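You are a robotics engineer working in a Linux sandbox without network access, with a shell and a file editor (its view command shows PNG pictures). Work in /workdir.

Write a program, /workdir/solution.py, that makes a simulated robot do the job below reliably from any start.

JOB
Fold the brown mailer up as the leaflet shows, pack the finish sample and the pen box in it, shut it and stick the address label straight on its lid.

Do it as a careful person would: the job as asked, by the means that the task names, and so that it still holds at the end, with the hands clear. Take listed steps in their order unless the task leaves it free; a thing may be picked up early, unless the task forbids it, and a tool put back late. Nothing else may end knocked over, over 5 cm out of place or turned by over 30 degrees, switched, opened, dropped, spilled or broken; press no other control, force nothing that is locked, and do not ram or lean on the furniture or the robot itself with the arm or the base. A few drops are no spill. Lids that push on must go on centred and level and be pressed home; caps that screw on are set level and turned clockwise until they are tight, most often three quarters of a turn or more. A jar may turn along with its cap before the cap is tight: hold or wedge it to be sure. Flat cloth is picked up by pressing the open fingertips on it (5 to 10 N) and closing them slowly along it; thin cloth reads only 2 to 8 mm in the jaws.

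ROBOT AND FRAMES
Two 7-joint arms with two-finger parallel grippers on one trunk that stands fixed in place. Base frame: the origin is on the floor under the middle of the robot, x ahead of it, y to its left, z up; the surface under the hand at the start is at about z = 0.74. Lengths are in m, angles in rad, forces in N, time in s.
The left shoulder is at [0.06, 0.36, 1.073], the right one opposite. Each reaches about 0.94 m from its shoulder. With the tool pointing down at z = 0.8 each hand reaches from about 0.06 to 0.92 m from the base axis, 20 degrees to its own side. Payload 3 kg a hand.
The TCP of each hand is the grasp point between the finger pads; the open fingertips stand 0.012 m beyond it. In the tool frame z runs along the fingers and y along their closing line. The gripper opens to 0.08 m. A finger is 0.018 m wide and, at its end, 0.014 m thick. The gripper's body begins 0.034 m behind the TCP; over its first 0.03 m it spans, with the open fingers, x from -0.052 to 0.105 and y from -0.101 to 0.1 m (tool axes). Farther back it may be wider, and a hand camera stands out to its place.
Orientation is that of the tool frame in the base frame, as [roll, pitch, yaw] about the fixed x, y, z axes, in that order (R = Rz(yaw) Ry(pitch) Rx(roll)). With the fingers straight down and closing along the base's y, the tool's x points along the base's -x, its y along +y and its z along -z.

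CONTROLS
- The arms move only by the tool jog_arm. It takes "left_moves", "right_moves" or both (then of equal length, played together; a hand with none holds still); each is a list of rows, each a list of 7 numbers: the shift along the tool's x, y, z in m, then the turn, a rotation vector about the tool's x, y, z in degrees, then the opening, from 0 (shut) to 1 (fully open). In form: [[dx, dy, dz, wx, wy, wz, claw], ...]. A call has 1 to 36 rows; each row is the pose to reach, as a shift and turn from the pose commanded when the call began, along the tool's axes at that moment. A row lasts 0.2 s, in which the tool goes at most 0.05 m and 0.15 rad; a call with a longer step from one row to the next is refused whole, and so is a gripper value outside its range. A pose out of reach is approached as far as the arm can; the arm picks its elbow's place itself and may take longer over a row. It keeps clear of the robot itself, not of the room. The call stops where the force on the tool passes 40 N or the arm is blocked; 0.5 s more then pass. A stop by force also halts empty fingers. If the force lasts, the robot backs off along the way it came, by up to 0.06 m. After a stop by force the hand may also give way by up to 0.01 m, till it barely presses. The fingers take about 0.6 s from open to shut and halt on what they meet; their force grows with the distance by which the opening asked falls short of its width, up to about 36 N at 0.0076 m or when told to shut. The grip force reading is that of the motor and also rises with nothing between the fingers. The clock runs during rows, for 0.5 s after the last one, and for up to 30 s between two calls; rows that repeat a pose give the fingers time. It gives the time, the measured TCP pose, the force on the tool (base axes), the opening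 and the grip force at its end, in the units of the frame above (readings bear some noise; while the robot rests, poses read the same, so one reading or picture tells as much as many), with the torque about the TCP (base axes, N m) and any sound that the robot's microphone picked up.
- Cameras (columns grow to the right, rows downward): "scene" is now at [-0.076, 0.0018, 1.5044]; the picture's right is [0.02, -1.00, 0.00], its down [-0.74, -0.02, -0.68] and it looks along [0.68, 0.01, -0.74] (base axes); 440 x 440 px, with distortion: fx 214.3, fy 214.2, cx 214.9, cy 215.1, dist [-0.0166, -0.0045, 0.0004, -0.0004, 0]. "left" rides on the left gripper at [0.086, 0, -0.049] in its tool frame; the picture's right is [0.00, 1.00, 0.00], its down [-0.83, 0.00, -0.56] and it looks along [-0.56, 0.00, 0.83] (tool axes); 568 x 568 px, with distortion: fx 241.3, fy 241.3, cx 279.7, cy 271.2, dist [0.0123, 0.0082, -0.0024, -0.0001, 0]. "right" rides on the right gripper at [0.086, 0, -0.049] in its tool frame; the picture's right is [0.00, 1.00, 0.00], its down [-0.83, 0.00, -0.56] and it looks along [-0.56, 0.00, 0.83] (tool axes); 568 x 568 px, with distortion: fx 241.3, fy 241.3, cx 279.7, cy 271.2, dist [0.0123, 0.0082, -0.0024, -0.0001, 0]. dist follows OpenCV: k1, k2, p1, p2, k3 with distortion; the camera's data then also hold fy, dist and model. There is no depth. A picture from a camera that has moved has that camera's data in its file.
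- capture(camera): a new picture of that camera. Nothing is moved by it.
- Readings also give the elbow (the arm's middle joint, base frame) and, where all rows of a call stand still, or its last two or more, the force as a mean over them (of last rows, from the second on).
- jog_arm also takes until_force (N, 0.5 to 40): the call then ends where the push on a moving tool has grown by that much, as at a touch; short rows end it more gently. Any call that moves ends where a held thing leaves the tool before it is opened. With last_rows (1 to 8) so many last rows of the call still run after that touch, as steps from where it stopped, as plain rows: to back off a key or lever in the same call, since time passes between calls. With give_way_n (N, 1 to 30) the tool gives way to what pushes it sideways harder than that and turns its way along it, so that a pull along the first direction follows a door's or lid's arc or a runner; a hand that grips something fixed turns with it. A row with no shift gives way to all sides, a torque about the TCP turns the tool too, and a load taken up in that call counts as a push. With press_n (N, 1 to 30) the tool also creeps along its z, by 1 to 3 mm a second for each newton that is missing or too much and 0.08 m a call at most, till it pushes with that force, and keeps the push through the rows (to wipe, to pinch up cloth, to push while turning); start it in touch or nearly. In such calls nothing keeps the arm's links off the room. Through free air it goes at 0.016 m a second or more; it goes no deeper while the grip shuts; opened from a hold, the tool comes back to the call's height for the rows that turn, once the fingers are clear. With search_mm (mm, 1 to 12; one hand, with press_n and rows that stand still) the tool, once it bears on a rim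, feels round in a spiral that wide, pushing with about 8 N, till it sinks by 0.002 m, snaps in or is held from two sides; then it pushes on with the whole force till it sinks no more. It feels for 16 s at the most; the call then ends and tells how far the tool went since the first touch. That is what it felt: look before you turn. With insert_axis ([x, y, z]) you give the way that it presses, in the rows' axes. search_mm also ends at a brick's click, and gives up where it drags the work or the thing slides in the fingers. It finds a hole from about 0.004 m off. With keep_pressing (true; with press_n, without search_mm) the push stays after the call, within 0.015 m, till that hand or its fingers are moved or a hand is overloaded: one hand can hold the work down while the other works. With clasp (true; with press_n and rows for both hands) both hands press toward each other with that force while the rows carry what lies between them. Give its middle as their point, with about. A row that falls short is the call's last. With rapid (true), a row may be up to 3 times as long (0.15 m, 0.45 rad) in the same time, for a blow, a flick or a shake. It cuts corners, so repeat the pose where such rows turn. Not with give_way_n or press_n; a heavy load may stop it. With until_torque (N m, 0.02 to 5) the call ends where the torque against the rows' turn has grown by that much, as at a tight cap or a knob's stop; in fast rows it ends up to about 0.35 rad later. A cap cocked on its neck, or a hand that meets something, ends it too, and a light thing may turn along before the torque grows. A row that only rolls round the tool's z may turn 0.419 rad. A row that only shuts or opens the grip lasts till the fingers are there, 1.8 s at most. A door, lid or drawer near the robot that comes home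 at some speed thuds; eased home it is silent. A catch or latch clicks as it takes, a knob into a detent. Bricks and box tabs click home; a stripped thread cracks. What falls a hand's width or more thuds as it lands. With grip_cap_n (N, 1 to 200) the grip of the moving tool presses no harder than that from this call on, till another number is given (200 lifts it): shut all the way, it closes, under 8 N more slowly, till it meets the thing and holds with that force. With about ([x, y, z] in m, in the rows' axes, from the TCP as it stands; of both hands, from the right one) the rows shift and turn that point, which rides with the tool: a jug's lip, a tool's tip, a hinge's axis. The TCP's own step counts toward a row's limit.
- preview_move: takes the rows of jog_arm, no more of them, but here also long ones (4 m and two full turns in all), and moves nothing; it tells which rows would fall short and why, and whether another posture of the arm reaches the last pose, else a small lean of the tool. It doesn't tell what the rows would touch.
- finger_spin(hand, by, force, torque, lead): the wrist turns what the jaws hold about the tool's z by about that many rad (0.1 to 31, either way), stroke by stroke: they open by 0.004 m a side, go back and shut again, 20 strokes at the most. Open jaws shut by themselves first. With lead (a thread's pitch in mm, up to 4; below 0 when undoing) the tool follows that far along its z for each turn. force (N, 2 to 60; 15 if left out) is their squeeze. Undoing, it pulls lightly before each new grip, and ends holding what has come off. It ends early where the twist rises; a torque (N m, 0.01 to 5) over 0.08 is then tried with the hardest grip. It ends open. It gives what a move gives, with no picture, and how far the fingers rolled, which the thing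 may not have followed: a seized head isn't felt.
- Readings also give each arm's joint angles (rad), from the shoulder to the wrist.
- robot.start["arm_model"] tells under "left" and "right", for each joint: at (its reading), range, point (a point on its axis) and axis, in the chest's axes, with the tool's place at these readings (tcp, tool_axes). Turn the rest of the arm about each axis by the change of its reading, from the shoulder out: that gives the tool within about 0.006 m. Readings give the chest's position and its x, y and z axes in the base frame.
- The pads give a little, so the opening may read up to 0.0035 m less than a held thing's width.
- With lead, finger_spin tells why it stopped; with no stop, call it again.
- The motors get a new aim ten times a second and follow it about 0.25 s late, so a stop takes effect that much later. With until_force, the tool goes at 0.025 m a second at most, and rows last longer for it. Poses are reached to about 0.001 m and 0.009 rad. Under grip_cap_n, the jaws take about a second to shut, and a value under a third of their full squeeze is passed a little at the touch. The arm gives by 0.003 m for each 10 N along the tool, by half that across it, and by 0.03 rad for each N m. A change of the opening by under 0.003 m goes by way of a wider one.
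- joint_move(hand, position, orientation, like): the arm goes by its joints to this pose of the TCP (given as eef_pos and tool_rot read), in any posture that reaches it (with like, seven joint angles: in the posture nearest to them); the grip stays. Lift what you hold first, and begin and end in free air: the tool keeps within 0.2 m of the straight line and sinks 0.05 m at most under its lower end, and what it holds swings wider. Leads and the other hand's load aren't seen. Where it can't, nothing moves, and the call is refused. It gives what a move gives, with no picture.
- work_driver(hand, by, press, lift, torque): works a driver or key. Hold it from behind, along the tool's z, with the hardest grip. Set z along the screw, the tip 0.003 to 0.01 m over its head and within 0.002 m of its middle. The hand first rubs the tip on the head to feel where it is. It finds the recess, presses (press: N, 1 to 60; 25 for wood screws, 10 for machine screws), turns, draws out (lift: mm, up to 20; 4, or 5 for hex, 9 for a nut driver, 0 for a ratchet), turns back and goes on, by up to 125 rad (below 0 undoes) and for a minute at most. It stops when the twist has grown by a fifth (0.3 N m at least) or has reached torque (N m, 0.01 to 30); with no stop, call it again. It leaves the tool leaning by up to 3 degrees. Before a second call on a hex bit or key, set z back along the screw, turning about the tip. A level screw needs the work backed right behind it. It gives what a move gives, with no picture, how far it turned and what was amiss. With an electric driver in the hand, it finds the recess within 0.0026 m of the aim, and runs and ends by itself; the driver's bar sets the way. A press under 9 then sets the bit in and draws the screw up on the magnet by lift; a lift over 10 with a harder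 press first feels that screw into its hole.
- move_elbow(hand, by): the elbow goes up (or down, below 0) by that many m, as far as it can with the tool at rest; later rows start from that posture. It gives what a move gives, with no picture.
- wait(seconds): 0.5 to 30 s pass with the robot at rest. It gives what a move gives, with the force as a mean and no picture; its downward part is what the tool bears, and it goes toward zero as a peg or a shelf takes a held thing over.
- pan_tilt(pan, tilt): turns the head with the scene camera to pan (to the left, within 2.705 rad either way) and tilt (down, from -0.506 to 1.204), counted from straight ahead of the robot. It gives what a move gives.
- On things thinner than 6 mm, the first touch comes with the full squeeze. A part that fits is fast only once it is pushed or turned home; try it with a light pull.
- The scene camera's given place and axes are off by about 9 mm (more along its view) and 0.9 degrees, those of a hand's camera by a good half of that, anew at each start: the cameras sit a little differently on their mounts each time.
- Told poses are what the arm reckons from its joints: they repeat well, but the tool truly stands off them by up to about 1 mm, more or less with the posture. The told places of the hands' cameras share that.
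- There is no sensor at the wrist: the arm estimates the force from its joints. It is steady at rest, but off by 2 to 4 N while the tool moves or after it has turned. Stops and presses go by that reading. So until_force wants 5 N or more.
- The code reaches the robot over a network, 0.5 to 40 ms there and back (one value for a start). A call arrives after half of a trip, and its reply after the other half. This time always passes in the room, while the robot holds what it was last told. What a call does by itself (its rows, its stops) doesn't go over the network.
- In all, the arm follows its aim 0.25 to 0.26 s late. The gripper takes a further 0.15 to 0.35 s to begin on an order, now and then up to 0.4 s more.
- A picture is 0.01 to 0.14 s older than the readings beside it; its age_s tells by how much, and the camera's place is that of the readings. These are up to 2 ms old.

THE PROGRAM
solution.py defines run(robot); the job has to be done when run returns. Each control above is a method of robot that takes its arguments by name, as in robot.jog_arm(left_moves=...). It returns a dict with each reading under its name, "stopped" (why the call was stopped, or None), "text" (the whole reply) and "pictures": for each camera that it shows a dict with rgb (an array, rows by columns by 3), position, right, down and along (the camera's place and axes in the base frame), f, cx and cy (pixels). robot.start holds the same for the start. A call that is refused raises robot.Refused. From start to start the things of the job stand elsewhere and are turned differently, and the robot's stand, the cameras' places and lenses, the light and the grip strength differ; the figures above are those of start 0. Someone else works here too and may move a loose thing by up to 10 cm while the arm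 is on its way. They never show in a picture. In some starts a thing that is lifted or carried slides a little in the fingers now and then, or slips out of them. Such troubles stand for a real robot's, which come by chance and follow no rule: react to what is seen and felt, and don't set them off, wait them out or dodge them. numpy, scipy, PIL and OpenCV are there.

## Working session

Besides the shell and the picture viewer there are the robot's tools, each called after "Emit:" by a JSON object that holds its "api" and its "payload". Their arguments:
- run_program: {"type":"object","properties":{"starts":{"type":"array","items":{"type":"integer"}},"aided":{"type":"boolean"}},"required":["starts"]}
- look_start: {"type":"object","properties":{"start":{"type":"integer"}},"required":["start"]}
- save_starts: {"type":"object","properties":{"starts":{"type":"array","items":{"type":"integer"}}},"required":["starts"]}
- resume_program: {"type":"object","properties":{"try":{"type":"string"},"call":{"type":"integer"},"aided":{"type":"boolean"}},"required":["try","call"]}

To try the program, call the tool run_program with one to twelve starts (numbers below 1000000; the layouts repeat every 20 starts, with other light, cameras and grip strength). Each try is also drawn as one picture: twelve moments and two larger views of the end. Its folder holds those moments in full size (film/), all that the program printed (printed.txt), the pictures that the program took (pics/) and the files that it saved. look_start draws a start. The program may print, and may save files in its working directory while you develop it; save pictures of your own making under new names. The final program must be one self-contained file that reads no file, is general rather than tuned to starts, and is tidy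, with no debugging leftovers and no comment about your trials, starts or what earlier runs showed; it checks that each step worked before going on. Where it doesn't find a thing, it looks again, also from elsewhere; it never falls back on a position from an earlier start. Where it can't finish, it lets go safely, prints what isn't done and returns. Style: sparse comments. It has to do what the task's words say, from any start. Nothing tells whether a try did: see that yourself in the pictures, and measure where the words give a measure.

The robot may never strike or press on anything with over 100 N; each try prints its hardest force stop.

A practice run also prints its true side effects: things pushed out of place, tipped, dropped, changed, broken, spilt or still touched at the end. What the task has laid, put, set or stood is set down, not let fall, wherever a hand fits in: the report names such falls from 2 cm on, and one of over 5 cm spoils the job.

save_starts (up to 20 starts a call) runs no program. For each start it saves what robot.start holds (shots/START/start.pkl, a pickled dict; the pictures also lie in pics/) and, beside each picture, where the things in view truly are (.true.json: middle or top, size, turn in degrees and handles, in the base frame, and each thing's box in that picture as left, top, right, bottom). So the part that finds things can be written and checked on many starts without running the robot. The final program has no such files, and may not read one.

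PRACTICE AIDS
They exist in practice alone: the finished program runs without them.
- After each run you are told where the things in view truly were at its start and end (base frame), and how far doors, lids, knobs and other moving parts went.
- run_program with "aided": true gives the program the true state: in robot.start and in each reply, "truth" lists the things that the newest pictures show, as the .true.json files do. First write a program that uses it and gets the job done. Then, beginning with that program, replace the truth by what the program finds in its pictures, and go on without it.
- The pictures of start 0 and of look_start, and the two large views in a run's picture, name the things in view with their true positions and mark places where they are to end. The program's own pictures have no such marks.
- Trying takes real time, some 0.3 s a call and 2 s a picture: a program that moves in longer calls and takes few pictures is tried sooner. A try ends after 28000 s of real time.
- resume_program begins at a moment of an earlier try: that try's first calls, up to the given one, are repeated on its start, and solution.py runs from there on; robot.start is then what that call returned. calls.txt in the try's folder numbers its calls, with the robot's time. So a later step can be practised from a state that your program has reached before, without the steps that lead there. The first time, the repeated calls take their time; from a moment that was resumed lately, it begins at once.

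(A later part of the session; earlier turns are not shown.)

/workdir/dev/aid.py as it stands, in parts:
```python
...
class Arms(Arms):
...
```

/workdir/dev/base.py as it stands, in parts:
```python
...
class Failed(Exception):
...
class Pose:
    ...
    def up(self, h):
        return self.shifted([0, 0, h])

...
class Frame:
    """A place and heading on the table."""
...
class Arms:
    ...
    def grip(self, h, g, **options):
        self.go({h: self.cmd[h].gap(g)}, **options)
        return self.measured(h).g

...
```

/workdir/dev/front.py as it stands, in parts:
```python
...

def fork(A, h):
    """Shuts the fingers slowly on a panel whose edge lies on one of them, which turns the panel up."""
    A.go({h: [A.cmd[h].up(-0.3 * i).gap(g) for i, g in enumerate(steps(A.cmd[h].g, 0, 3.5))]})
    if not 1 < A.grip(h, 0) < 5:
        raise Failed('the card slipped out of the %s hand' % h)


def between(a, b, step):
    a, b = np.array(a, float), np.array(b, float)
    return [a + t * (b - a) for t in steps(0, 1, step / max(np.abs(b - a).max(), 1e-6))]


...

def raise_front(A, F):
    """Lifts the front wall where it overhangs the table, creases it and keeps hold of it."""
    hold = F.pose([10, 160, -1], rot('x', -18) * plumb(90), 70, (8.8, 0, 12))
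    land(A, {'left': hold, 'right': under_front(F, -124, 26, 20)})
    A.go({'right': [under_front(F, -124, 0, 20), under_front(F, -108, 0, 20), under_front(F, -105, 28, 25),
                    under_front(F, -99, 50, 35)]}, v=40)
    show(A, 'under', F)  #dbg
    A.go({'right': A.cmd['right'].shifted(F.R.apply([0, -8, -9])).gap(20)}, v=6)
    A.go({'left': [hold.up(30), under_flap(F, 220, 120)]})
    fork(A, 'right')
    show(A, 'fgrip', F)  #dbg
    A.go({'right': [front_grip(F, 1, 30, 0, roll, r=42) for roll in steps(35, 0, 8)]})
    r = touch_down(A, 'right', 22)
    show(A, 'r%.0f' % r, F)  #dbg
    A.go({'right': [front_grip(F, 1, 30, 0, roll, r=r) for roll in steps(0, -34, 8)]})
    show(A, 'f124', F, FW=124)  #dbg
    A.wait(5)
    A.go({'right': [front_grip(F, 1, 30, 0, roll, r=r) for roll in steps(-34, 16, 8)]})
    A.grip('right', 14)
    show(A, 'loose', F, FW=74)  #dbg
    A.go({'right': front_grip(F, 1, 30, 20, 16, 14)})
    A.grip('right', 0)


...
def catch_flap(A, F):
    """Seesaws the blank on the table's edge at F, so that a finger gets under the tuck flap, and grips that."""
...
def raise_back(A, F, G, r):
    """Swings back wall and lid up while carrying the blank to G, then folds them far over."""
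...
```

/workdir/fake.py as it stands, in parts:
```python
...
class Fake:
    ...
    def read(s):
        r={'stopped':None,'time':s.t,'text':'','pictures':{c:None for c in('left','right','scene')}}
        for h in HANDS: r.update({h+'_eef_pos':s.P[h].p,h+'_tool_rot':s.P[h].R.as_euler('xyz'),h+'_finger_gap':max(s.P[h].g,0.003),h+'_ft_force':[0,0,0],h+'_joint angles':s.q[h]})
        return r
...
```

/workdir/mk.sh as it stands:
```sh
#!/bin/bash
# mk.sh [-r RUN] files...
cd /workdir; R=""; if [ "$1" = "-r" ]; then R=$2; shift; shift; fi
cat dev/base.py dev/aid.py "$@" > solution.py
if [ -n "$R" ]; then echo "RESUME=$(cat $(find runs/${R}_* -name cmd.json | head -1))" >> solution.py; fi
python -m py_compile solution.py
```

Emit:
{"api": "resume_program", "payload": {"try": "031_start16", "call": 29, "aided": true}}

```text
start 16: the program ran to its end; ended at 78 s after 11 calls; force stops 0; side effects: parcel front is still touched; picture: runs/032_start16/film.png
truly, at the start (base frame, m): brown mailer middle [0.455, 0.114, 0.741], turned -66.0 degrees; finish sample middle [0.369, 0.372, 0.748], turned 56.0 degrees; brown mailer inside top [0.458, 0.116, 0.743], turned -66.0 degrees; pen box middle [0.522, 0.359, 0.748], turned -124.0 degrees; address label middle [0.426, -0.245, 0.815], turned -100.0 degrees; leaflet middle [0.815, 0.008, 0.873], turned -94.0 degrees; brown mailer left lid wing middle [0.563, 0.265, 0.741], turned to 0.0 degrees (shut 90.0, open 0.0); brown mailer left back ear middle [0.485, 0.24, 0.741], turned to 0.0 degrees (shut 90.0, open 0.0); brown mailer right inner wall middle [0.528, -0.048, 0.741], turned to -0.0 degrees (shut 90.0, open 0.0); brown mailer left inner wall middle [0.382, 0.276, 0.741], turned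 to -0.0 degrees (shut 90.0, open 0.0); brown mailer right back ear middle [0.569, 0.053, 0.741], turned to 0.0 degrees (shut 90.0, open 0.0); brown mailer right wall top middle [0.514, -0.019, 0.741], turned to -0.0 degrees (shut 90.0, open 0.0); brown mailer right lid wing middle [0.64, 0.094, 0.741], turned to 0.0 degrees (shut 90.0, open 0.0); brown mailer left wall top middle [0.395, 0.247, 0.741], turned to -0.0 degrees (shut 90.0, open 0.0); brown mailer right outer wall middle [0.501, 0.011, 0.741], turned to -0.0 degrees (shut 90.0, open 0.0); brown mailer left outer wall middle [0.408, 0.217, 0.741], turned to -0.0 degrees (shut 90.0, open 0.0)
truly, at the end (base frame, m): brown mailer middle [0.32, 0.08, 0.758], turned -88.0 degrees; finish sample middle [0.6, 0.48, 0.748], turned 56.0 degrees; brown mailer inside top [0.324, 0.08, 0.759], turned -88.0 degrees; pen box middle [0.68, 0.401, 0.748], turned -124.0 degrees; address label middle [0.426, -0.245, 0.815], turned -100.0 degrees; brown mailer front wall middle [0.246, 0.078, 0.784], turned to 29.4 degrees (shut 90.0, open 0.0); brown mailer right front ear middle [0.25, -0.025, 0.784], turned to 0.3 degrees (shut 90.0, open 0.0); brown mailer right outer wall middle [0.323, -0.033, 0.758], turned to -0.4 degrees (shut 90.0, open 0.0); brown mailer tuck flap middle [0.555, 0.087, 0.742], turned to 1.2 degrees (shut 90.0, open 0.0); brown mailer left front ear middle [0.244, 0.18, 0.784], turned to 0.0 degrees (shut 90.0, open 0.0); brown mailer lid middle [0.479, 0.085, 0.743], turned to 3.0 degrees (shut 90.0, open 0.0); brown mailer right wall top middle [0.324, -0.066, 0.757], turned to 0.5 degrees (shut 90.0, open 0.0); brown mailer left lid wing middle [0.476, 0.178, 0.743], turned to 0.3 degrees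 (shut 90.0, open 0.0); brown mailer right lid wing middle [0.482, -0.008, 0.743], turned to 0.2 degrees (shut 90.0, open 0.0); brown mailer left outer wall middle [0.316, 0.193, 0.758], turned to -0.4 degrees (shut 90.0, open 0.0); brown mailer back wall middle [0.4, 0.083, 0.747], turned to 4.6 degrees (shut 90.0, open 0.0)
truly, parts that move: brown mailer left lid wing turns from 90 (shut) to 0 (open) degrees: 0 at the start, 0 to 0.3 on the way, 0.3 at the end; brown mailer left back ear turns from 90 (shut) to 0 (open) degrees: 0 at the start, 0 to 0 on the way, 0 at the end; brown mailer right inner wall turns from 90 (shut) to 0 (open) degrees: -0 at the start, -0 to -0 on the way, -0 at the end; brown mailer left inner wall turns from 90 (shut) to 0 (open) degrees: -0 at the start, -0 to -0 on the way, -0 at the end; brown mailer right back ear turns from 90 (shut) to 0 (open) degrees: 0 at the start, 0 to 0.1 on the way, 0.1 at the end; brown mailer right wall top turns from 90 (shut) to 0 (open) degrees: -0 at the start, -0 to 0.5 on the way, 0.5 at the end; brown mailer right lid wing turns from 90 (shut) to 0 (open) degrees: 0 at the start, 0 to 0.2 on the way, 0.2 at the end; brown mailer left wall top turns from 90 (shut) to 0 (open) degrees: -0 at the start, -0 to 0.5 on the way, 0.5 at the end
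start t=63 M(320 80 14) -88/11 BW=8 FW=30 L=3 l(2 -1 -1|38.3) r(0 0 3|6.3)
   F 14.5
wait t=65 M(320 80 14) -88/11  l(1 -1 -1|38.3) r(0 0 3|6.3)
   F 14.2
20 t=66 M(323 80 27) -88/8 BW=1 FW=14 l(2 -1 -1|38.3) r(0 0 3|20.5)
   F 0.6
0 t=67 M(314 80 12) -88/9 BW=8 FW=43 l(2 -1 -1|38.3) r(1 0 4|2.3)
   F 35.0
20 t=68 M(320 80 24) -88/7 BW=1 FW=18 l(2 -2 -1|38.3) r(0 0 3|20.5)
   F 0.2
10 t=70 M(320 80 17) -88/10 BW=5 FW=28 l(2 -2 -1|38.3) r(0 0 4|8.3)
   F 6.9
0 t=76 M(319 80 15) -88/10 FW=31 l(2 -2 0|38.3) r(0 0 3|6.9)
   F 6.2
14 t=77 M(322 80 24) -88/9 BW=2 FW=20 l(2 -2 -1|38.3) r(0 0 3|13.9)
   F 0.5
STOP 78.2 stopped in row 1 (right hand): the held thing left the tool; the commanded pose is now the []
FAILED a move was cut short: stopped in row 1 (right hand): the held thing le
```

```bash
cd /workdir; python - <<'EOF'
s=open('dev/front.py').read()
a=s.index("def fork"); b=s.index("def between")
s=s[:a]+'''def fork(A, h):
    """Shuts the fingers on a panel whose edge lies on one of them, which turns the panel up."""
    for _ in range(3):
        A.grip(h, 20)
        if 1 < A.grip(h, 0) < 3.5:
            return
    raise Failed('the %s hand has no grip on the card' % h)


'''+s[b:]
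open('dev/front.py','w').write(s)
s=s.replace("def raise_front(A, F):","def raise_front(A, F):\n    pass\ndef rf0(A,F):").replace("    fork(A, 'right')","def raise_front(A,F):\n    fork(A, 'right')")
open('dev/tmp.py','w').write(s)
EOF
cat > dev/e2.py <<'EOF'
EDGE=243
def trial(robot):
    A=Arms(robot); F=Frame(321,80,-88)
    raise_front(A,F); F=Frame(EDGE+8,80,-90); r=catch_flap(A,F); raise_back(A,F,Frame(445,140,-90),r)
EOF
./mk.sh -r 031 dev/tmp.py dev/e2.py
```

```text
(no output)
```

Emit:
{"api": "resume_program", "payload": {"try": "031_start16", "call": 27, "aided": true}}

```text
start 16: the program ran to its end; ended at 123 s after 40 calls; force stops 0; side effects: parcel flap is still touched; parcel right inner is still touched; picture: runs/033_start16/film.png
truly, at the start (base frame, m): brown mailer middle [0.455, 0.114, 0.741], turned -66.0 degrees; finish sample middle [0.369, 0.372, 0.748], turned 56.0 degrees; brown mailer inside top [0.458, 0.116, 0.743], turned -66.0 degrees; pen box middle [0.522, 0.359, 0.748], turned -124.0 degrees; address label middle [0.426, -0.245, 0.815], turned -100.0 degrees; leaflet middle [0.815, 0.008, 0.873], turned -94.0 degrees; brown mailer left lid wing middle [0.563, 0.265, 0.741], turned to 0.0 degrees (shut 90.0, open 0.0); brown mailer left back ear middle [0.485, 0.24, 0.741], turned to 0.0 degrees (shut 90.0, open 0.0); brown mailer right inner wall middle [0.528, -0.048, 0.741], turned to -0.0 degrees (shut 90.0, open 0.0); brown mailer left inner wall middle [0.382, 0.276, 0.741], turned to -0.0 degrees (shut 90.0, open 0.0); brown mailer right back ear middle [0.569, 0.053, 0.741], turned to 0.0 degrees (shut 90.0, open 0.0); brown mailer right wall top middle [0.514, -0.019, 0.741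], turned to -0.0 degrees (shut 90.0, open 0.0); brown mailer right lid wing middle [0.64, 0.094, 0.741], turned to 0.0 degrees (shut 90.0, open 0.0); brown mailer left wall top middle [0.395, 0.247, 0.741], turned to -0.0 degrees (shut 90.0, open 0.0); brown mailer right outer wall middle [0.501, 0.011, 0.741], turned to -0.0 degrees (shut 90.0, open 0.0); brown mailer left outer wall middle [0.408, 0.217, 0.741], turned to -0.0 degrees (shut 90.0, open 0.0)
truly, at the end (base frame, m): brown mailer middle [0.442, 0.14, 0.743], turned -89.0 degrees; finish sample middle [0.6, 0.48, 0.748], turned 56.0 degrees; brown mailer inside top [0.446, 0.14, 0.744], turned -89.0 degrees; pen box middle [0.68, 0.401, 0.748], turned -124.0 degrees; address label middle [0.426, -0.245, 0.815], turned -100.0 degrees; brown mailer tuck flap middle [0.339, 0.139, 0.838], turned to -27.8 degrees (shut 90.0, open 0.0); brown mailer right inner wall middle [0.446, -0.038, 0.741], turned to 1.4 degrees (shut 90.0, open 0.0); brown mailer right wall top middle [0.445, -0.006, 0.741], turned to 1.0 degrees (shut 90.0, open 0.0); brown mailer right outer wall middle [0.444, 0.027, 0.743], turned to -3.3 degrees (shut 90.0, open 0.0); brown mailer right back ear middle [0.476, 0.039, 0.765], turned to -9.3 degrees (shut 90.0, open 0.0); brown mailer lid middle [0.402, 0.14, 0.799], turned to 16.9 degrees (shut 90.0, open 0.0); brown mailer front wall middle [0.381, 0.139, 0.77], turned to 70.9 degrees (shut 90.0, open 0.0); brown mailer right front ear middle [0.384, 0.037, 0.771], turned to 0.2 degrees (shut 90.0, open 0.0); brown mailer right lid wing middle [0.403, 0.047, 0.801], turned to 0.7 degrees (shut 90.0, open 0.0); brown mailer left lid wing middle [0.399, 0.234, 0.798], turned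 to 0.4 degrees (shut 90.0, open 0.0); brown mailer left front ear middle [0.379, 0.242, 0.768], turned to 0.0 degrees (shut 90.0, open 0.0)
truly, parts that move: brown mailer left lid wing turns from 90 (shut) to 0 (open) degrees: 0 at the start, 0 to 0.4 on the way, 0.4 at the end; brown mailer left back ear turns from 90 (shut) to 0 (open) degrees: 0 at the start, 0 to 0 on the way, 0 at the end; brown mailer right inner wall turns from 90 (shut) to 0 (open) degrees: -0 at the start, -0 to 1.7 on the way, 1.4 at the end; brown mailer left inner wall turns from 90 (shut) to 0 (open) degrees: -0 at the start, -0 to -0 on the way, -0 at the end; brown mailer right back ear turns from 90 (shut) to 0 (open) degrees: 0 at the start, -9.3 to 0.6 on the way, -9.3 at the end; brown mailer right wall top turns from 90 (shut) to 0 (open) degrees: -0 at the start, -0 to 1.1 on the way, 1 at the end; brown mailer right lid wing turns from 90 (shut) to 0 (open) degrees: 0 at the start, 0 to 0.7 on the way, 0.7 at the end; brown mailer left wall top turns from 90 (shut) to 0 (open) degrees: -0 at the start, -0 to 0.5 on the way, 0.5 at the end
fgrip t=63 M(0 -7 11) 0/9 BW=7 FW=46 L=2 l(0 2 -1|38.3) r(-1 1 4|2.6)
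STOP 67.0 stopped in row 8 (right hand): the force on the tool changed by as much as was asked; the  []
r34 t=67 M(0 1 2) 0/0 BW=0 FW=89 L=0 l(2 2 -1|38.3) r(1 2 2|2.6)
f124 t=69 M(0 1 2) 0/1 FW=123 l(2 3 -1|38.3) r(-1 -2 -1|2.6)
loose t=78 M(0 3 2) 0/0 FW=71 l(1 2 -1|38.3) r(0 0 -2|13.5)
tipped t=84 M(0 -2 3) 0/15 FW=93 l(2 2 -2|38.3) r(0 0 0|2.6)
in t=86 M(0 -2 3) 0/15 BW=-4 L=-3 l(1 6 -1|38.3) r(-1 -1 2|2.6)
shut t=91 M(0 7 1) 0/0 BW=1 FW=70 L=6 TF=47 l(2 5 -1|2.6) r(0 -1 -1|59.7)
STOP 94.9 stopped in row 11 (left hand): the force on the tool changed by as much as was asked; the  []
r23 t=95 M(0 0 2) 0/0 L=0 TF=89 l(0 -1 2|2.6) r(0 0 -1|59.7)
flap t=98 M(-1 1 2) 0/0 FW=75 TF=54 l(-1 -3 0|2.6) r(-1 2 0|2.6)
(45, 50, -5, 0.4) t=100 M(-1 -6 8) 1/7 BW=22 FW=105 L=15 TF=7 l(0 5 2|2.6) r(0 -8 -2|2.6)
(80, 65, 10, 0.7) t=102 M(-1 -1 2) 0/1 BW=73 FW=81 L=9 TF=-17 l(1 2 2|2.6) r(0 -3 -3|2.6)
(104, 86, 24, 1) t=103 M(-1 0 2) 0/0 BW=99 FW=66 TF=-20 l(3 -1 2|2.6) r(-2 -2 1|2.6)
(48, 54, 17, 1) t=106 M(0 0 2) 0/0 BW=47 FW=73 L=2 TF=6 l(0 -3 0|2.6) r(0 0 0|2.6)
relaxed t=107 M(0 0 2) 0/0 FW=71 l(1 -3 0|2.6) r(1 -1 -1|23.8)
held t=112 M(1 0 2) 0/0  l(-2 -3 0|2.6) r(3 -5 19|61.4)
b100 t=114 M(1 0 4) 1/0 BW=97 L=4 RIW=2 ROW=-3 TF=-18 l(2 -1 -1|2.6) r(2 -4 19|61.4)
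b153 t=116 M(0 -4 3) 1/1 L=21 RBE=-3 TF=-29 l(5 4 2|2.6) r(-1 -5 19|61.7)
STOP 122.7 None ["row 1 (row 1: the arm would meet the robot's body; short by 0.019 m and 0.07 rad)"]
FAILED a move was cut short: out of reach
```

```bash
cd /workdir; ls; ls dev runs; cat mk.sh; cat dev/base.py
```

```text
__pycache__
dev
fake.py
geo.py
kin.py
mk.sh
mont.py
old
pics
runs
shots
solution.py
start0
t1.py
t2.py
t3.py
t4.py
tr.py
vis.py
dev:
aid.py
base.py
drag.py
e1.py
e2.py
front.py
tmp.py

runs:
002_start0
003_start0
004_start0
005_start1
006_start1
006_start8
007_start1
007_start8
008_start8
009_start8
010_start0
010_start8
011_start0
011_start8
012_start0
012_start4
013_start4
014_start4
015_start4
016_start4
017_start4
018_start4
019_start4
020_start14
020_start4
021_start4
022_start16
023_start16
024_start16
025_start16
026_start16
027_start16
028_start16
029_start16
030_start16
031_start16
032_start16
033_start16
#!/bin/bash
# mk.sh [-r RUN] files...
cd /workdir; R=""; if [ "$1" = "-r" ]; then R=$2; shift; shift; fi
cat dev/base.py dev/aid.py "$@" > solution.py
if [ -n "$R" ]; then echo "RESUME=$(cat $(find runs/${R}_* -name cmd.json | head -1))" >> solution.py; fi
python -m py_compile solution.py
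import cv2
import numpy as np
from scipy.optimize import least_squares
from scipy.spatial.transform import Rotation as Rot

HANDS = ('left', 'right')
HAND = {-1: 'left', 1: 'right'}
TABLE = 740.0


class Failed(Exception):
    pass


# Lengths are in mm and angles in degrees; heights count from the table top.

def rot(axis, deg):
    return Rot.from_euler(axis, deg, degrees=True)


def cs(deg):
    return np.array([np.cos(np.radians(deg)), np.sin(np.radians(deg))])


def wrap(deg, period=360):
    return (deg + period / 2) % period - period / 2


def steps(a, b, step):
    return np.linspace(a, b, max(1, int(np.ceil(abs(b - a) / step))) + 1)[1:]


def plumb(camera):
    """Tool pointing down, its camera toward the given bearing."""
    return rot('z', camera) * rot('x', 180)


class Pose:
    def __init__(self, p, R, g=0.0):
        self.p, self.R, self.g = np.array(p, float), R, g

    def shifted(self, d):
        return Pose(self.p + d, self.R, self.g)

    def up(self, h):
        return self.shifted([0, 0, h])

    def back(self, d):
        return self.shifted(self.R.apply([0, 0, -d]))

    def gap(self, g):
        return Pose(self.p, self.R, g)

    def toward(self, other, t):
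        turn = Rot.from_rotvec((other.R * self.R.inv()).as_rotvec() * t)
        return Pose(self.p + t * (other.p - self.p), turn * self.R, self.g + t * (other.g - self.g))


class Frame:
    """A place and heading on the table."""

    def __init__(self, x, y, yaw):
        self.o, self.yaw, self.R = np.array([x, y, 0.0]), yaw, rot('z', yaw)

    def point(self, p):
        return self.o + self.R.apply(np.array(p, float))

    def local(self, p):
        return self.R.inv().apply(np.array(p, float) - self.o)

    def pose(self, p, R, g=0.0, at=(0, 0, 12)):
        """The pose that puts the tool's point `at` on p."""
        R = self.R * R
        return Pose(self.point(p) - R.apply(np.array(at, float)), R, g)

    def moved(self, x, y, yaw=0.0):
        return Frame(*self.point([x, y, 0])[:2], self.yaw + yaw)

    def toward(self, other, t):
        return Frame(*(self.o + t * (other.o - self.o))[:2], self.yaw + t * wrap(other.yaw - self.yaw))


BASE = Frame(0, 0, 0)


class Arms:
    def __init__(self, robot):
        self.robot, self.r = robot, robot.start
        self.cmd = {h: self.measured(h) for h in HANDS}

    def measured(self, h):
        return Pose(np.array(self.r[h + '_eef_pos']) * 1000 - [0, 0, TABLE],
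                    Rot.from_euler('xyz', self.r[h + '_tool_rot']), self.r[h + '_finger_gap'] * 1000)

    def force(self, h):
        return np.array(self.r[h + '_ft_force'])

    def wait(self, seconds):
        self.r = self.robot.wait(seconds=seconds)

    def swing(self, h, P, like):
        self.r = self.robot.joint_move(hand=h, position=((P.p + [0, 0, TABLE]) / 1000).tolist(),
                                       orientation=P.R.as_euler('xyz').tolist(), like=[float(a) for a in like])
        self.cmd[h] = P.gap(self.cmd[h].g)

    def move(self, paths, v=240, w=42, **options):
        """Runs the hands through their poses together; returns why they did not get there, or None."""
        paths = {h: [p] if isinstance(p, Pose) else list(p) for h, p in paths.items()}
        last, rows = {h: self.cmd[h] for h in paths}, []
        for i in range(max(map(len, paths.values()))):
            goal = {h: p[min(i, len(p) - 1)] for h, p in paths.items()}
            seconds = max(max(np.linalg.norm(goal[h].p - last[h].p) / v,
                              np.degrees((goal[h].R * last[h].R.inv()).magnitude()) / w) for h in paths)
            rows += [{h: last[h].toward(goal[h], t) for h in paths} for t in steps(0, 1, 0.2001 / max(seconds, 0.1))]
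            last = goal
        for first in range(0, len(rows), 36):
            chunk, moves = rows[first:first + 36], {}
            for h in paths:
                start, inv = self.cmd[h].p, self.cmd[h].R.inv()
                moves[h + '_moves'] = [np.r_[inv.apply(row[h].p - start) / 1000, (inv * row[h].R).as_rotvec(degrees=True),
                                             np.clip(row[h].g / 80, 0, 1)].tolist() for row in chunk]
            self.r = self.robot.jog_arm(**moves, **options)
            self.cmd.update(chunk[-1])
            short = [h for h in paths if any(key.startswith(h + ' hand out of reach') for key in self.r)]
            if self.r['stopped'] or short:
                print('STOP', self.r['time'], str(self.r['stopped'])[:90], [v for k, v in self.r.items() if 'out of reach' in k])  #dbg
                for h in HANDS if self.r['stopped'] else short:
                    self.cmd[h] = self.measured(h).gap(self.cmd[h].g)
                return self.r['stopped'] or 'out of reach'
        return None

    def go(self, paths, v=240, w=42, **options):
        why = self.move(paths, v, w, **options)
        if why:
            raise Failed('a move was cut short: ' + why)

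    def grip(self, h, g, **options):
        self.go({h: self.cmd[h].gap(g)}, **options)
        return self.measured(h).g

    def look(self, camera):
        reply = self.robot.capture(camera=camera)
        self.r = {**self.r, **reply}  #dbg
        return reply['pictures'][camera]
```

```bash
cd /workdir; cat dev/aid.py dev/drag.py dev/front.py dev/e1.py dev/e2.py dev/tmp.py
```

```text
VERB=0; JOINTS=0
KNOWN={}
def things(A):
    KNOWN.update({t['name']:t for t in A.r.get('truth',[])}); return KNOWN
def tframe(A,name='brown mailer'):
    m=things(A)[name]; yaw=m['yaw']; T={t['name']:t for t in A.r['truth']}
    if name=='brown mailer' and all(abs(t.get('now',0))<1 for n,t in T.items() if 'front' not in n) and 'brown mailer tuck flap' in T:
        d=np.array(T['brown mailer tuck flap']['pivot'])-m['centre']; yaw=np.degrees(np.arctan2(d[1],d[0]))-90
    return Frame(m['centre'][0]*1000,m['centre'][1]*1000,yaw)
def short(n): return ''.join(w[0] for w in n.split()[2:]).upper()
def show(A,tag,F=None,cam=None,only=None,**ang):
    if cam:
        for c in cam.split(): A.look(c)
    T={t['name']:t for t in A.r.get('truth',[])}
    s=f"{tag} t={A.r['time']:.0f}"
    if 'brown mailer' in T:
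        m=T['brown mailer']; F_=F or BASE
        s+=" M(%.0f %.0f %.0f) %.0f/%s"%(*F_.local(np.array(m['centre'])*1000-[0,0,TABLE]),wrap(m['yaw']-F_.yaw),m['tilt'])
    now={short(n):round(t['now']) for n,t in sorted(T.items()) if 'now' in t}
    s+=' '+' '.join(f"{n}={a}" for n,a in now.items() if abs(a-LAST.get(n,0))>1 or n in ang)
    LAST.update({n:a for n,a in now.items() if abs(a-LAST.get(n,0))>1 or n in ang})
    for h in HANDS:
        f=(F or BASE).R.inv().apply(A.force(h))
        s+=' %s(%.0f %.0f %.0f|%.1f)'%(h[0],*f,A.r[h+'_finger_gap']*1000)
        if F is not None and VERB:
            m=A.measured(h); s+='e(%.1f %.1f %.1f/%.1f)'%(*F.R.inv().apply(m.p-A.cmd[h].p),np.degrees((m.R*A.cmd[h].R.inv()).magnitude()))
    if JOINTS: s+=' q'+' '.join(str([round(q,1) for q in A.r[h+'_joint angles']]).replace(' ','') for h in HANDS)
    extra=[l for l in A.r['text'].split('\n') if 'sound' in l.lower() or 'click' in l.lower() or 'heard' in l.lower()]
    print(s.replace('-0 ','0 ').replace('-0)','0)').replace('-0|','0|'),*extra)
LAST={}
def run(robot):
    try: trial(robot)
    except Failed as e:
        print('FAILED',str(e)[:60])
        for c in('scene','left','right'): robot.capture(camera=c)
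import json
LOG={}; RESUME={}
class Arms(Arms):
    def __init__(s,robot):
        super().__init__(robot); k='%.1f'%robot.start['time']
        if RESUME and robot.start['time']>0:
            k=min(RESUME,key=lambda t:abs(float(t)-robot.start['time'])); s.cmd={h:Pose(v[:3],Rot.from_rotvec(v[3:6]),v[6]) for h,v in RESUME[k].items()}; LOG[k]=RESUME[k]
    def note(s): LOG['%.2f'%s.r['time']]={h:np.r_[P.p,P.R.as_rotvec(),P.g].round(5).tolist() for h,P in s.cmd.items()}
    def move(s,*a,**k):
        w=super().move(*a,**k); s.note(); return w
    def wait(s,t): super().wait(t); s.note()
    def swing(s,*a,**k): super().swing(*a,**k); s.note()
def run(robot):
    try: trial(robot)
    except Failed as e:
        print('FAILED',str(e)[:70])
        for c in('scene','left','right'): robot.capture(camera=c)
    finally: json.dump(LOG,open('cmd.json','w'))
MIDDLE = 45
PRESS_POINTS = np.array([[side * x, y, 0] for side in (-1, 1) for x, y in (
    (30, -90), (65, -90), (105, -80), (125, -32), (170, -28), (170, 0), (170, 28), (125, 32), (105, 78), (60, 110),
    (85, 145), (100, 172), (50, 190), (15, 195), (40, 235), (60, -45), (60, 0), (60, 55), (110, 0), (20, 150))], float)


def drag(A, F, G, edge, feeder):
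    """Slides the flat blank toward G under the fingertips of both hands."""
    here, there = F.moved(0, MIDDLE), G.moved(0, MIDDLE)
    turn = wrap(there.yaw - here.yaw)
    if abs(turn) > 30:
        there = Frame(max(there.o[0] + 30, 390), there.o[1], there.yaw)
    far = np.linalg.norm(there.o - here.o)
    limit = 25 if far > 60 else 65
    there = Frame(*there.o[:2], here.yaw + np.clip(turn, -limit, limit))
    way = [Frame(*here.toward(there, t).o[:2], here.toward(there, t * t).yaw).moved(0, -MIDDLE) for t in np.linspace(0, 1, 9)]
    tracks = np.array([H.point(PRESS_POINTS) for H in way])
    usable = (tracks[..., 0].min(0) > edge + 25) & (np.linalg.norm(tracks - feeder.o, axis=2).min(0) > 215)
    apart = tracks[:, :, None] - tracks[:, None, :]
    score = np.minimum(apart[..., 1].min(0), 250) - 0.2 * np.abs(apart[..., 0].mean(0)) - 1e3 * ~(usable[:, None] & usable)
    picks = np.unravel_index(score.argmax(), score.shape)
    ahead = Frame(0, 0, -90)
    paths = {HAND[side]: [ahead.pose(ahead.local(p) - [0, 0, 1.5], leaning(side, 12), 0, (8.8, 0, 12)) for p in tracks[:, i]]
             for side, i in zip((-1, 1), picks)}
    land(A, {h: path[0] for h, path in paths.items()}, 50)
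    show(A, 'pressed', F)  #dbg
    A.move(paths, v=22)
    show(A, 'dragged', way[-1])  #dbg
    A.go({h: A.cmd[h].up(40) for h in HANDS})
    return way[-1]


def leaning(side, deg):
    """Fingers closing along the mailer's y, camera outward, wrist leaning out to that side."""
    return rot('y', side * deg) * plumb(90 - 90 * side)


def on_pad(F, p, R, g, toward, over=0.0):
    """Puts p on the pad of the finger that lies toward the given direction, `over` mm from its tip."""
    return F.pose(p, R, g, (0, np.sign(R.apply([0, 1, 0]) @ toward) * g / 2, 12 - over))


def hover(A, goals, height):
    """Rises to the given height, crosses over and stays there."""
    def high(P):
        return P.up(max(0.0, height - P.p[2]))
    A.go({h: [high(A.cmd[h]), high(P)] for h, P in goals.items()})


def land(A, goals, height=90):
    hover(A, goals, height)
    A.go({h: P.up(max(0.0, 24 - P.p[2])) for h, P in goals.items()}, v=200)
    A.go(goals, v=14)


def touch_down(A, h, depth):
    """Lowers what the hand holds till it meets the table; returns the height of the fingertips."""
    if not A.move({h: A.cmd[h].up(-depth)}, v=8, until_force=6):
        raise Failed('the card in the %s hand does not reach the table' % h)
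    return A.measured(h).p[2] - 12


def fork(A, h):
    """Shuts the fingers on a panel whose edge lies on one of them, which turns the panel up."""
    for _ in range(3):
        A.grip(h, 20)
        if 1 < A.grip(h, 0) < 3.5:
            return
    raise Failed('the %s hand has no grip on the card' % h)


def between(a, b, step):
    a, b = np.array(a, float), np.array(b, float)
    return [a + t * (b - a) for t in steps(0, 1, step / max(np.abs(b - a).max(), 1e-6))]


def under_front(F, y, z, lean):
    return on_pad(F, [30, y, z], rot('x', lean) * plumb(0), 54, [0, -1, 0], 14)


def front_grip(F, side, x, lean, roll=0.0, g=0.0, r=40.0):
    """The hand on the front wall, r from its crease, about which it rolls the wall outward."""
    p = np.array([side * x, -51.5, 1.5]) + rot('x', roll).apply([0, 0, r])
    return F.pose(p, rot('x', roll) * leaning(side, lean), g)


def raise_front(A, F):
    """Lifts the front wall where it overhangs the table, creases it and keeps hold of it."""
    hold = F.pose([10, 160, -1], rot('x', -18) * plumb(90), 70, (8.8, 0, 12))
    land(A, {'left': hold, 'right': under_front(F, -124, 26, 20)})
    A.go({'right': [under_front(F, -124, 0, 20), under_front(F, -108, 0, 20), under_front(F, -105, 28, 25),
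                    under_front(F, -99, 50, 35)]}, v=40)
    show(A, 'under', F)  #dbg
    A.go({'right': A.cmd['right'].shifted(F.R.apply([0, -8, -9])).gap(20)}, v=6)
    A.go({'left': [hold.up(30), under_flap(F, 220, 120)]})
    fork(A, 'right')
    show(A, 'fgrip', F)  #dbg
    A.go({'right': [front_grip(F, 1, 30, 0, roll, r=42) for roll in steps(35, 0, 8)]})
    r = touch_down(A, 'right', 22)
    show(A, 'r%.0f' % r, F)  #dbg
    A.go({'right': [front_grip(F, 1, 30, 0, roll, r=r) for roll in steps(0, -34, 8)]})
    show(A, 'f124', F, FW=124)  #dbg
    A.wait(5)
    A.go({'right': [front_grip(F, 1, 30, 0, roll, r=r) for roll in steps(-34, 16, 8)]})
    A.grip('right', 14)
    show(A, 'loose', F, FW=74)  #dbg
    A.go({'right': front_grip(F, 1, 30, 20, 16, 14)})
    A.grip('right', 0)


def under_flap(F, y, z):
    return on_pad(F, [0, y, z], rot('x', -35) * plumb(180), 38, [0, 1, 0], 14)


def flap_grip(F, r, wall, flap):
    """The hand on the tuck flap, r from its crease; back wall and lid lie in line. Angles are to the table."""
    return F.pose([0, *([51.5, 1.5] + 158.7 * cs(wall) + r * cs(flap))], rot('x', flap - 90) * plumb(180))


def catch_flap(A, F):
    """Seesaws the blank on the table's edge at F, so that a finger gets under the tuck flap, and grips that."""
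    A.go({'right': front_grip(F, 1, 30, 20).up(1), 'left': under_flap(F, 282, 100)}, v=120)
    A.go({'right': front_grip(F, 1, 30, 20, 12).up(-10)}, v=20)
    show(A, 'tipped', F, 'left')  #dbg
    A.go({'left': under_flap(F, 282, 33)}, v=100)
    A.go({'left': under_flap(F, 252, 33)}, v=40)
    show(A, 'in', F)  #dbg
    A.go({'right': front_grip(F, 1, 30, 20, 14)})
    A.grip('right', 60)
    fork(A, 'left')
    show(A, 'shut', F)  #dbg
    A.go({'left': [flap_grip(F, 36, 0, a) for a in steps(55, 90, 8)]}, v=60)
    r = touch_down(A, 'left', 26)
    show(A, 'r%.0f' % r, F, TF=90)  #dbg
    A.go({'left': [flap_grip(F, r, 0, a) for a in steps(90, 55, 8)]})
    A.grip('right', 0)
    show(A, 'flap', F, TF=55)  #dbg
    return r - 1.5


def raise_back(A, F, G, r):
    """Swings back wall and lid up while carrying the blank to G, then folds them far over."""
    last = (0, 55, 14, 0)
    for stage in ((45, 50, -5, 0.4), (80, 65, 10, 0.7), (104, 86, 24, 1), (48, 54, 17, 1)):
        way = [(F.toward(G, t), wall, flap, roll) for wall, flap, roll, t in between(last, stage, 6)]
        A.go({'left': [flap_grip(H, r, wall, flap) for H, wall, flap, _ in way],
              'right': [front_grip(H, 1, 30, 20, roll).up(1) for H, _, _, roll in way]}, v=140)
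        last = stage
        show(A, stage, way[-1][0], BW=stage[0], TF=stage[1] - stage[0], FW=90 - stage[2])  #dbg
    A.grip('right', 24)
    show(A, 'relaxed', G)  #dbg
    land(A, {'right': G.pose([172, 0, -5], leaning(1, 12), 62, (8.8, 0, 12))}, 85)
    show(A, 'held', G)  #dbg
    A.go({'left': [flap_grip(G, r + 3, *k) for k in between((48, 44), (100, 82), 6)]}, v=140)
    show(A, 'b100', G, BW=100, TF=-18)  #dbg
    A.go({'left': [flap_grip(G, r + 3, *k) for k in between((100, 82), (153, 129), 6)]}, v=140)
    show(A, 'b153', G, BW=153, TF=-24)  #dbg
    A.wait(5)
    A.go({'left': [flap_grip(G, r + 3, *k) for k in between((153, 129), (84, 86), 7)]}, v=160)
    show(A, 'b84', G, BW=84, TF=0)  #dbg
    A.grip('left', 50)
    A.go({h: A.cmd[h].up(50) for h in HANDS})
    show(A, 'bfree', G, 'scene')  #dbg


EDGE=243
def park(A,I,T):
    R=plumb(0 if abs(wrap(I.yaw-150))<90 else 180); P=I.pose([0,0,5],R,80); Q=Pose([*T,P.p[2]+0.5],P.R,0)
    hover(A,{'left':P},70); A.go({'left':P},v=120); A.grip('left',0); hover(A,{'left':Q},60); show(A,'carry'); A.go({'left':Q},v=60); A.grip('left',80); A.go({'left':A.cmd['left'].up(50)})
def trial(robot):
    A=Arms(robot); F=tframe(A); feeder=Frame(469,-252,-100); G=Frame(EDGE+72,80,-90)
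    park(A,tframe(A,'pen box'),(680,400)); park(A,tframe(A,'finish sample'),(600,480))
    for i in range(5):
        if np.linalg.norm(F.o-G.o)<8 and abs(wrap(F.yaw-G.yaw))<3: break
        drag(A,F,G,EDGE,feeder); A.look('scene'); F=tframe(A); show(A,'now',G)
    raise_front(A,F); F=Frame(EDGE+8,80,-90); r=catch_flap(A,F); raise_back(A,F,Frame(445,140,-90),r)
def dry(robot,F):
    global touch_down,fork
    touch_down=lambda A,h,d:28; fork=lambda A,h:A.grip(h,0)
    A=Arms(robot); F=Frame(EDGE+72,80,-90)
    raise_front(A,F); F=Frame(EDGE+8,80,-90); r=catch_flap(A,F); raise_back(A,F,Frame(445,140,-90),r)
EDGE=243
def trial(robot):
    A=Arms(robot); F=Frame(321,80,-88)
    raise_front(A,F); F=Frame(EDGE+8,80,-90); r=catch_flap(A,F); raise_back(A,F,Frame(445,140,-90),r)
def leaning(side, deg):
    """Fingers closing along the mailer's y, camera outward, wrist leaning out to that side."""
    return rot('y', side * deg) * plumb(90 - 90 * side)


def on_pad(F, p, R, g, toward, over=0.0):
    """Puts p on the pad of the finger that lies toward the given direction, `over` mm from its tip."""
    return F.pose(p, R, g, (0, np.sign(R.apply([0, 1, 0]) @ toward) * g / 2, 12 - over))


def hover(A, goals, height):
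    """Rises to the given height, crosses over and stays there."""
    def high(P):
        return P.up(max(0.0, height - P.p[2]))
    A.go({h: [high(A.cmd[h]), high(P)] for h, P in goals.items()})


def land(A, goals, height=90):
    hover(A, goals, height)
    A.go({h: P.up(max(0.0, 24 - P.p[2])) for h, P in goals.items()}, v=200)
    A.go(goals, v=14)


def touch_down(A, h, depth):
    """Lowers what the hand holds till it meets the table; returns the height of the fingertips."""
    if not A.move({h: A.cmd[h].up(-depth)}, v=8, until_force=6):
        raise Failed('the card in the %s hand does not reach the table' % h)
    return A.measured(h).p[2] - 12


def fork(A, h):
    """Shuts the fingers on a panel whose edge lies on one of them, which turns the panel up."""
    for _ in range(3):
        A.grip(h, 20)
        if 1 < A.grip(h, 0) < 3.5:
            return
    raise Failed('the %s hand has no grip on the card' % h)


def between(a, b, step):
    a, b = np.array(a, float), np.array(b, float)
    return [a + t * (b - a) for t in steps(0, 1, step / max(np.abs(b - a).max(), 1e-6))]


def under_front(F, y, z, lean):
    return on_pad(F, [30, y, z], rot('x', lean) * plumb(0), 54, [0, -1, 0], 14)


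def front_grip(F, side, x, lean, roll=0.0, g=0.0, r=40.0):
    """The hand on the front wall, r from its crease, about which it rolls the wall outward."""
    p = np.array([side * x, -51.5, 1.5]) + rot('x', roll).apply([0, 0, r])
    return F.pose(p, rot('x', roll) * leaning(side, lean), g)


def raise_front(A, F):
    pass
def rf0(A,F):
    """Lifts the front wall where it overhangs the table, creases it and keeps hold of it."""
    hold = F.pose([10, 160, -1], rot('x', -18) * plumb(90), 70, (8.8, 0, 12))
    land(A, {'left': hold, 'right': under_front(F, -124, 26, 20)})
    A.go({'right': [under_front(F, -124, 0, 20), under_front(F, -108, 0, 20), under_front(F, -105, 28, 25),
                    under_front(F, -99, 50, 35)]}, v=40)
    show(A, 'under', F)  #dbg
    A.go({'right': A.cmd['right'].shifted(F.R.apply([0, -8, -9])).gap(20)}, v=6)
    A.go({'left': [hold.up(30), under_flap(F, 220, 120)]})
def raise_front(A,F):
    fork(A, 'right')
    show(A, 'fgrip', F)  #dbg
    A.go({'right': [front_grip(F, 1, 30, 0, roll, r=42) for roll in steps(35, 0, 8)]})
    r = touch_down(A, 'right', 22)
    show(A, 'r%.0f' % r, F)  #dbg
    A.go({'right': [front_grip(F, 1, 30, 0, roll, r=r) for roll in steps(0, -34, 8)]})
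    show(A, 'f124', F, FW=124)  #dbg
    A.wait(5)
    A.go({'right': [front_grip(F, 1, 30, 0, roll, r=r) for roll in steps(-34, 16, 8)]})
    A.grip('right', 14)
    show(A, 'loose', F, FW=74)  #dbg
    A.go({'right': front_grip(F, 1, 30, 20, 16, 14)})
    A.grip('right', 0)


def under_flap(F, y, z):
    return on_pad(F, [0, y, z], rot('x', -35) * plumb(180), 38, [0, 1, 0], 14)


def flap_grip(F, r, wall, flap):
    """The hand on the tuck flap, r from its crease; back wall and lid lie in line. Angles are to the table."""
    return F.pose([0, *([51.5, 1.5] + 158.7 * cs(wall) + r * cs(flap))], rot('x', flap - 90) * plumb(180))


def catch_flap(A, F):
    """Seesaws the blank on the table's edge at F, so that a finger gets under the tuck flap, and grips that."""
    A.go({'right': front_grip(F, 1, 30, 20).up(1), 'left': under_flap(F, 282, 100)}, v=120)
    A.go({'right': front_grip(F, 1, 30, 20, 12).up(-10)}, v=20)
    show(A, 'tipped', F, 'left')  #dbg
    A.go({'left': under_flap(F, 282, 33)}, v=100)
    A.go({'left': under_flap(F, 252, 33)}, v=40)
    show(A, 'in', F)  #dbg
    A.go({'right': front_grip(F, 1, 30, 20, 14)})
    A.grip('right', 60)
    fork(A, 'left')
    show(A, 'shut', F)  #dbg
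    A.go({'left': [flap_grip(F, 36, 0, a) for a in steps(55, 90, 8)]}, v=60)
    r = touch_down(A, 'left', 26)
    show(A, 'r%.0f' % r, F, TF=90)  #dbg
    A.go({'left': [flap_grip(F, r, 0, a) for a in steps(90, 55, 8)]})
    A.grip('right', 0)
    show(A, 'flap', F, TF=55)  #dbg
    return r - 1.5


def raise_back(A, F, G, r):
    """Swings back wall and lid up while carrying the blank to G, then folds them far over."""
    last = (0, 55, 14, 0)
    for stage in ((45, 50, -5, 0.4), (80, 65, 10, 0.7), (104, 86, 24, 1), (48, 54, 17, 1)):
        way = [(F.toward(G, t), wall, flap, roll) for wall, flap, roll, t in between(last, stage, 6)]
        A.go({'left': [flap_grip(H, r, wall, flap) for H, wall, flap, _ in way],
              'right': [front_grip(H, 1, 30, 20, roll).up(1) for H, _, _, roll in way]}, v=140)
        last = stage
        show(A, stage, way[-1][0], BW=stage[0], TF=stage[1] - stage[0], FW=90 - stage[2])  #dbg
    A.grip('right', 24)
    show(A, 'relaxed', G)  #dbg
    land(A, {'right': G.pose([172, 0, -5], leaning(1, 12), 62, (8.8, 0, 12))}, 85)
    show(A, 'held', G)  #dbg
    A.go({'left': [flap_grip(G, r + 3, *k) for k in between((48, 44), (100, 82), 6)]}, v=140)
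    show(A, 'b100', G, BW=100, TF=-18)  #dbg
    A.go({'left': [flap_grip(G, r + 3, *k) for k in between((100, 82), (153, 129), 6)]}, v=140)
    show(A, 'b153', G, BW=153, TF=-24)  #dbg
    A.wait(5)
    A.go({'left': [flap_grip(G, r + 3, *k) for k in between((153, 129), (84, 86), 7)]}, v=160)
    show(A, 'b84', G, BW=84, TF=0)  #dbg
    A.grip('left', 50)
    A.go({h: A.cmd[h].up(50) for h in HANDS})
    show(A, 'bfree', G, 'scene')  #dbg
```

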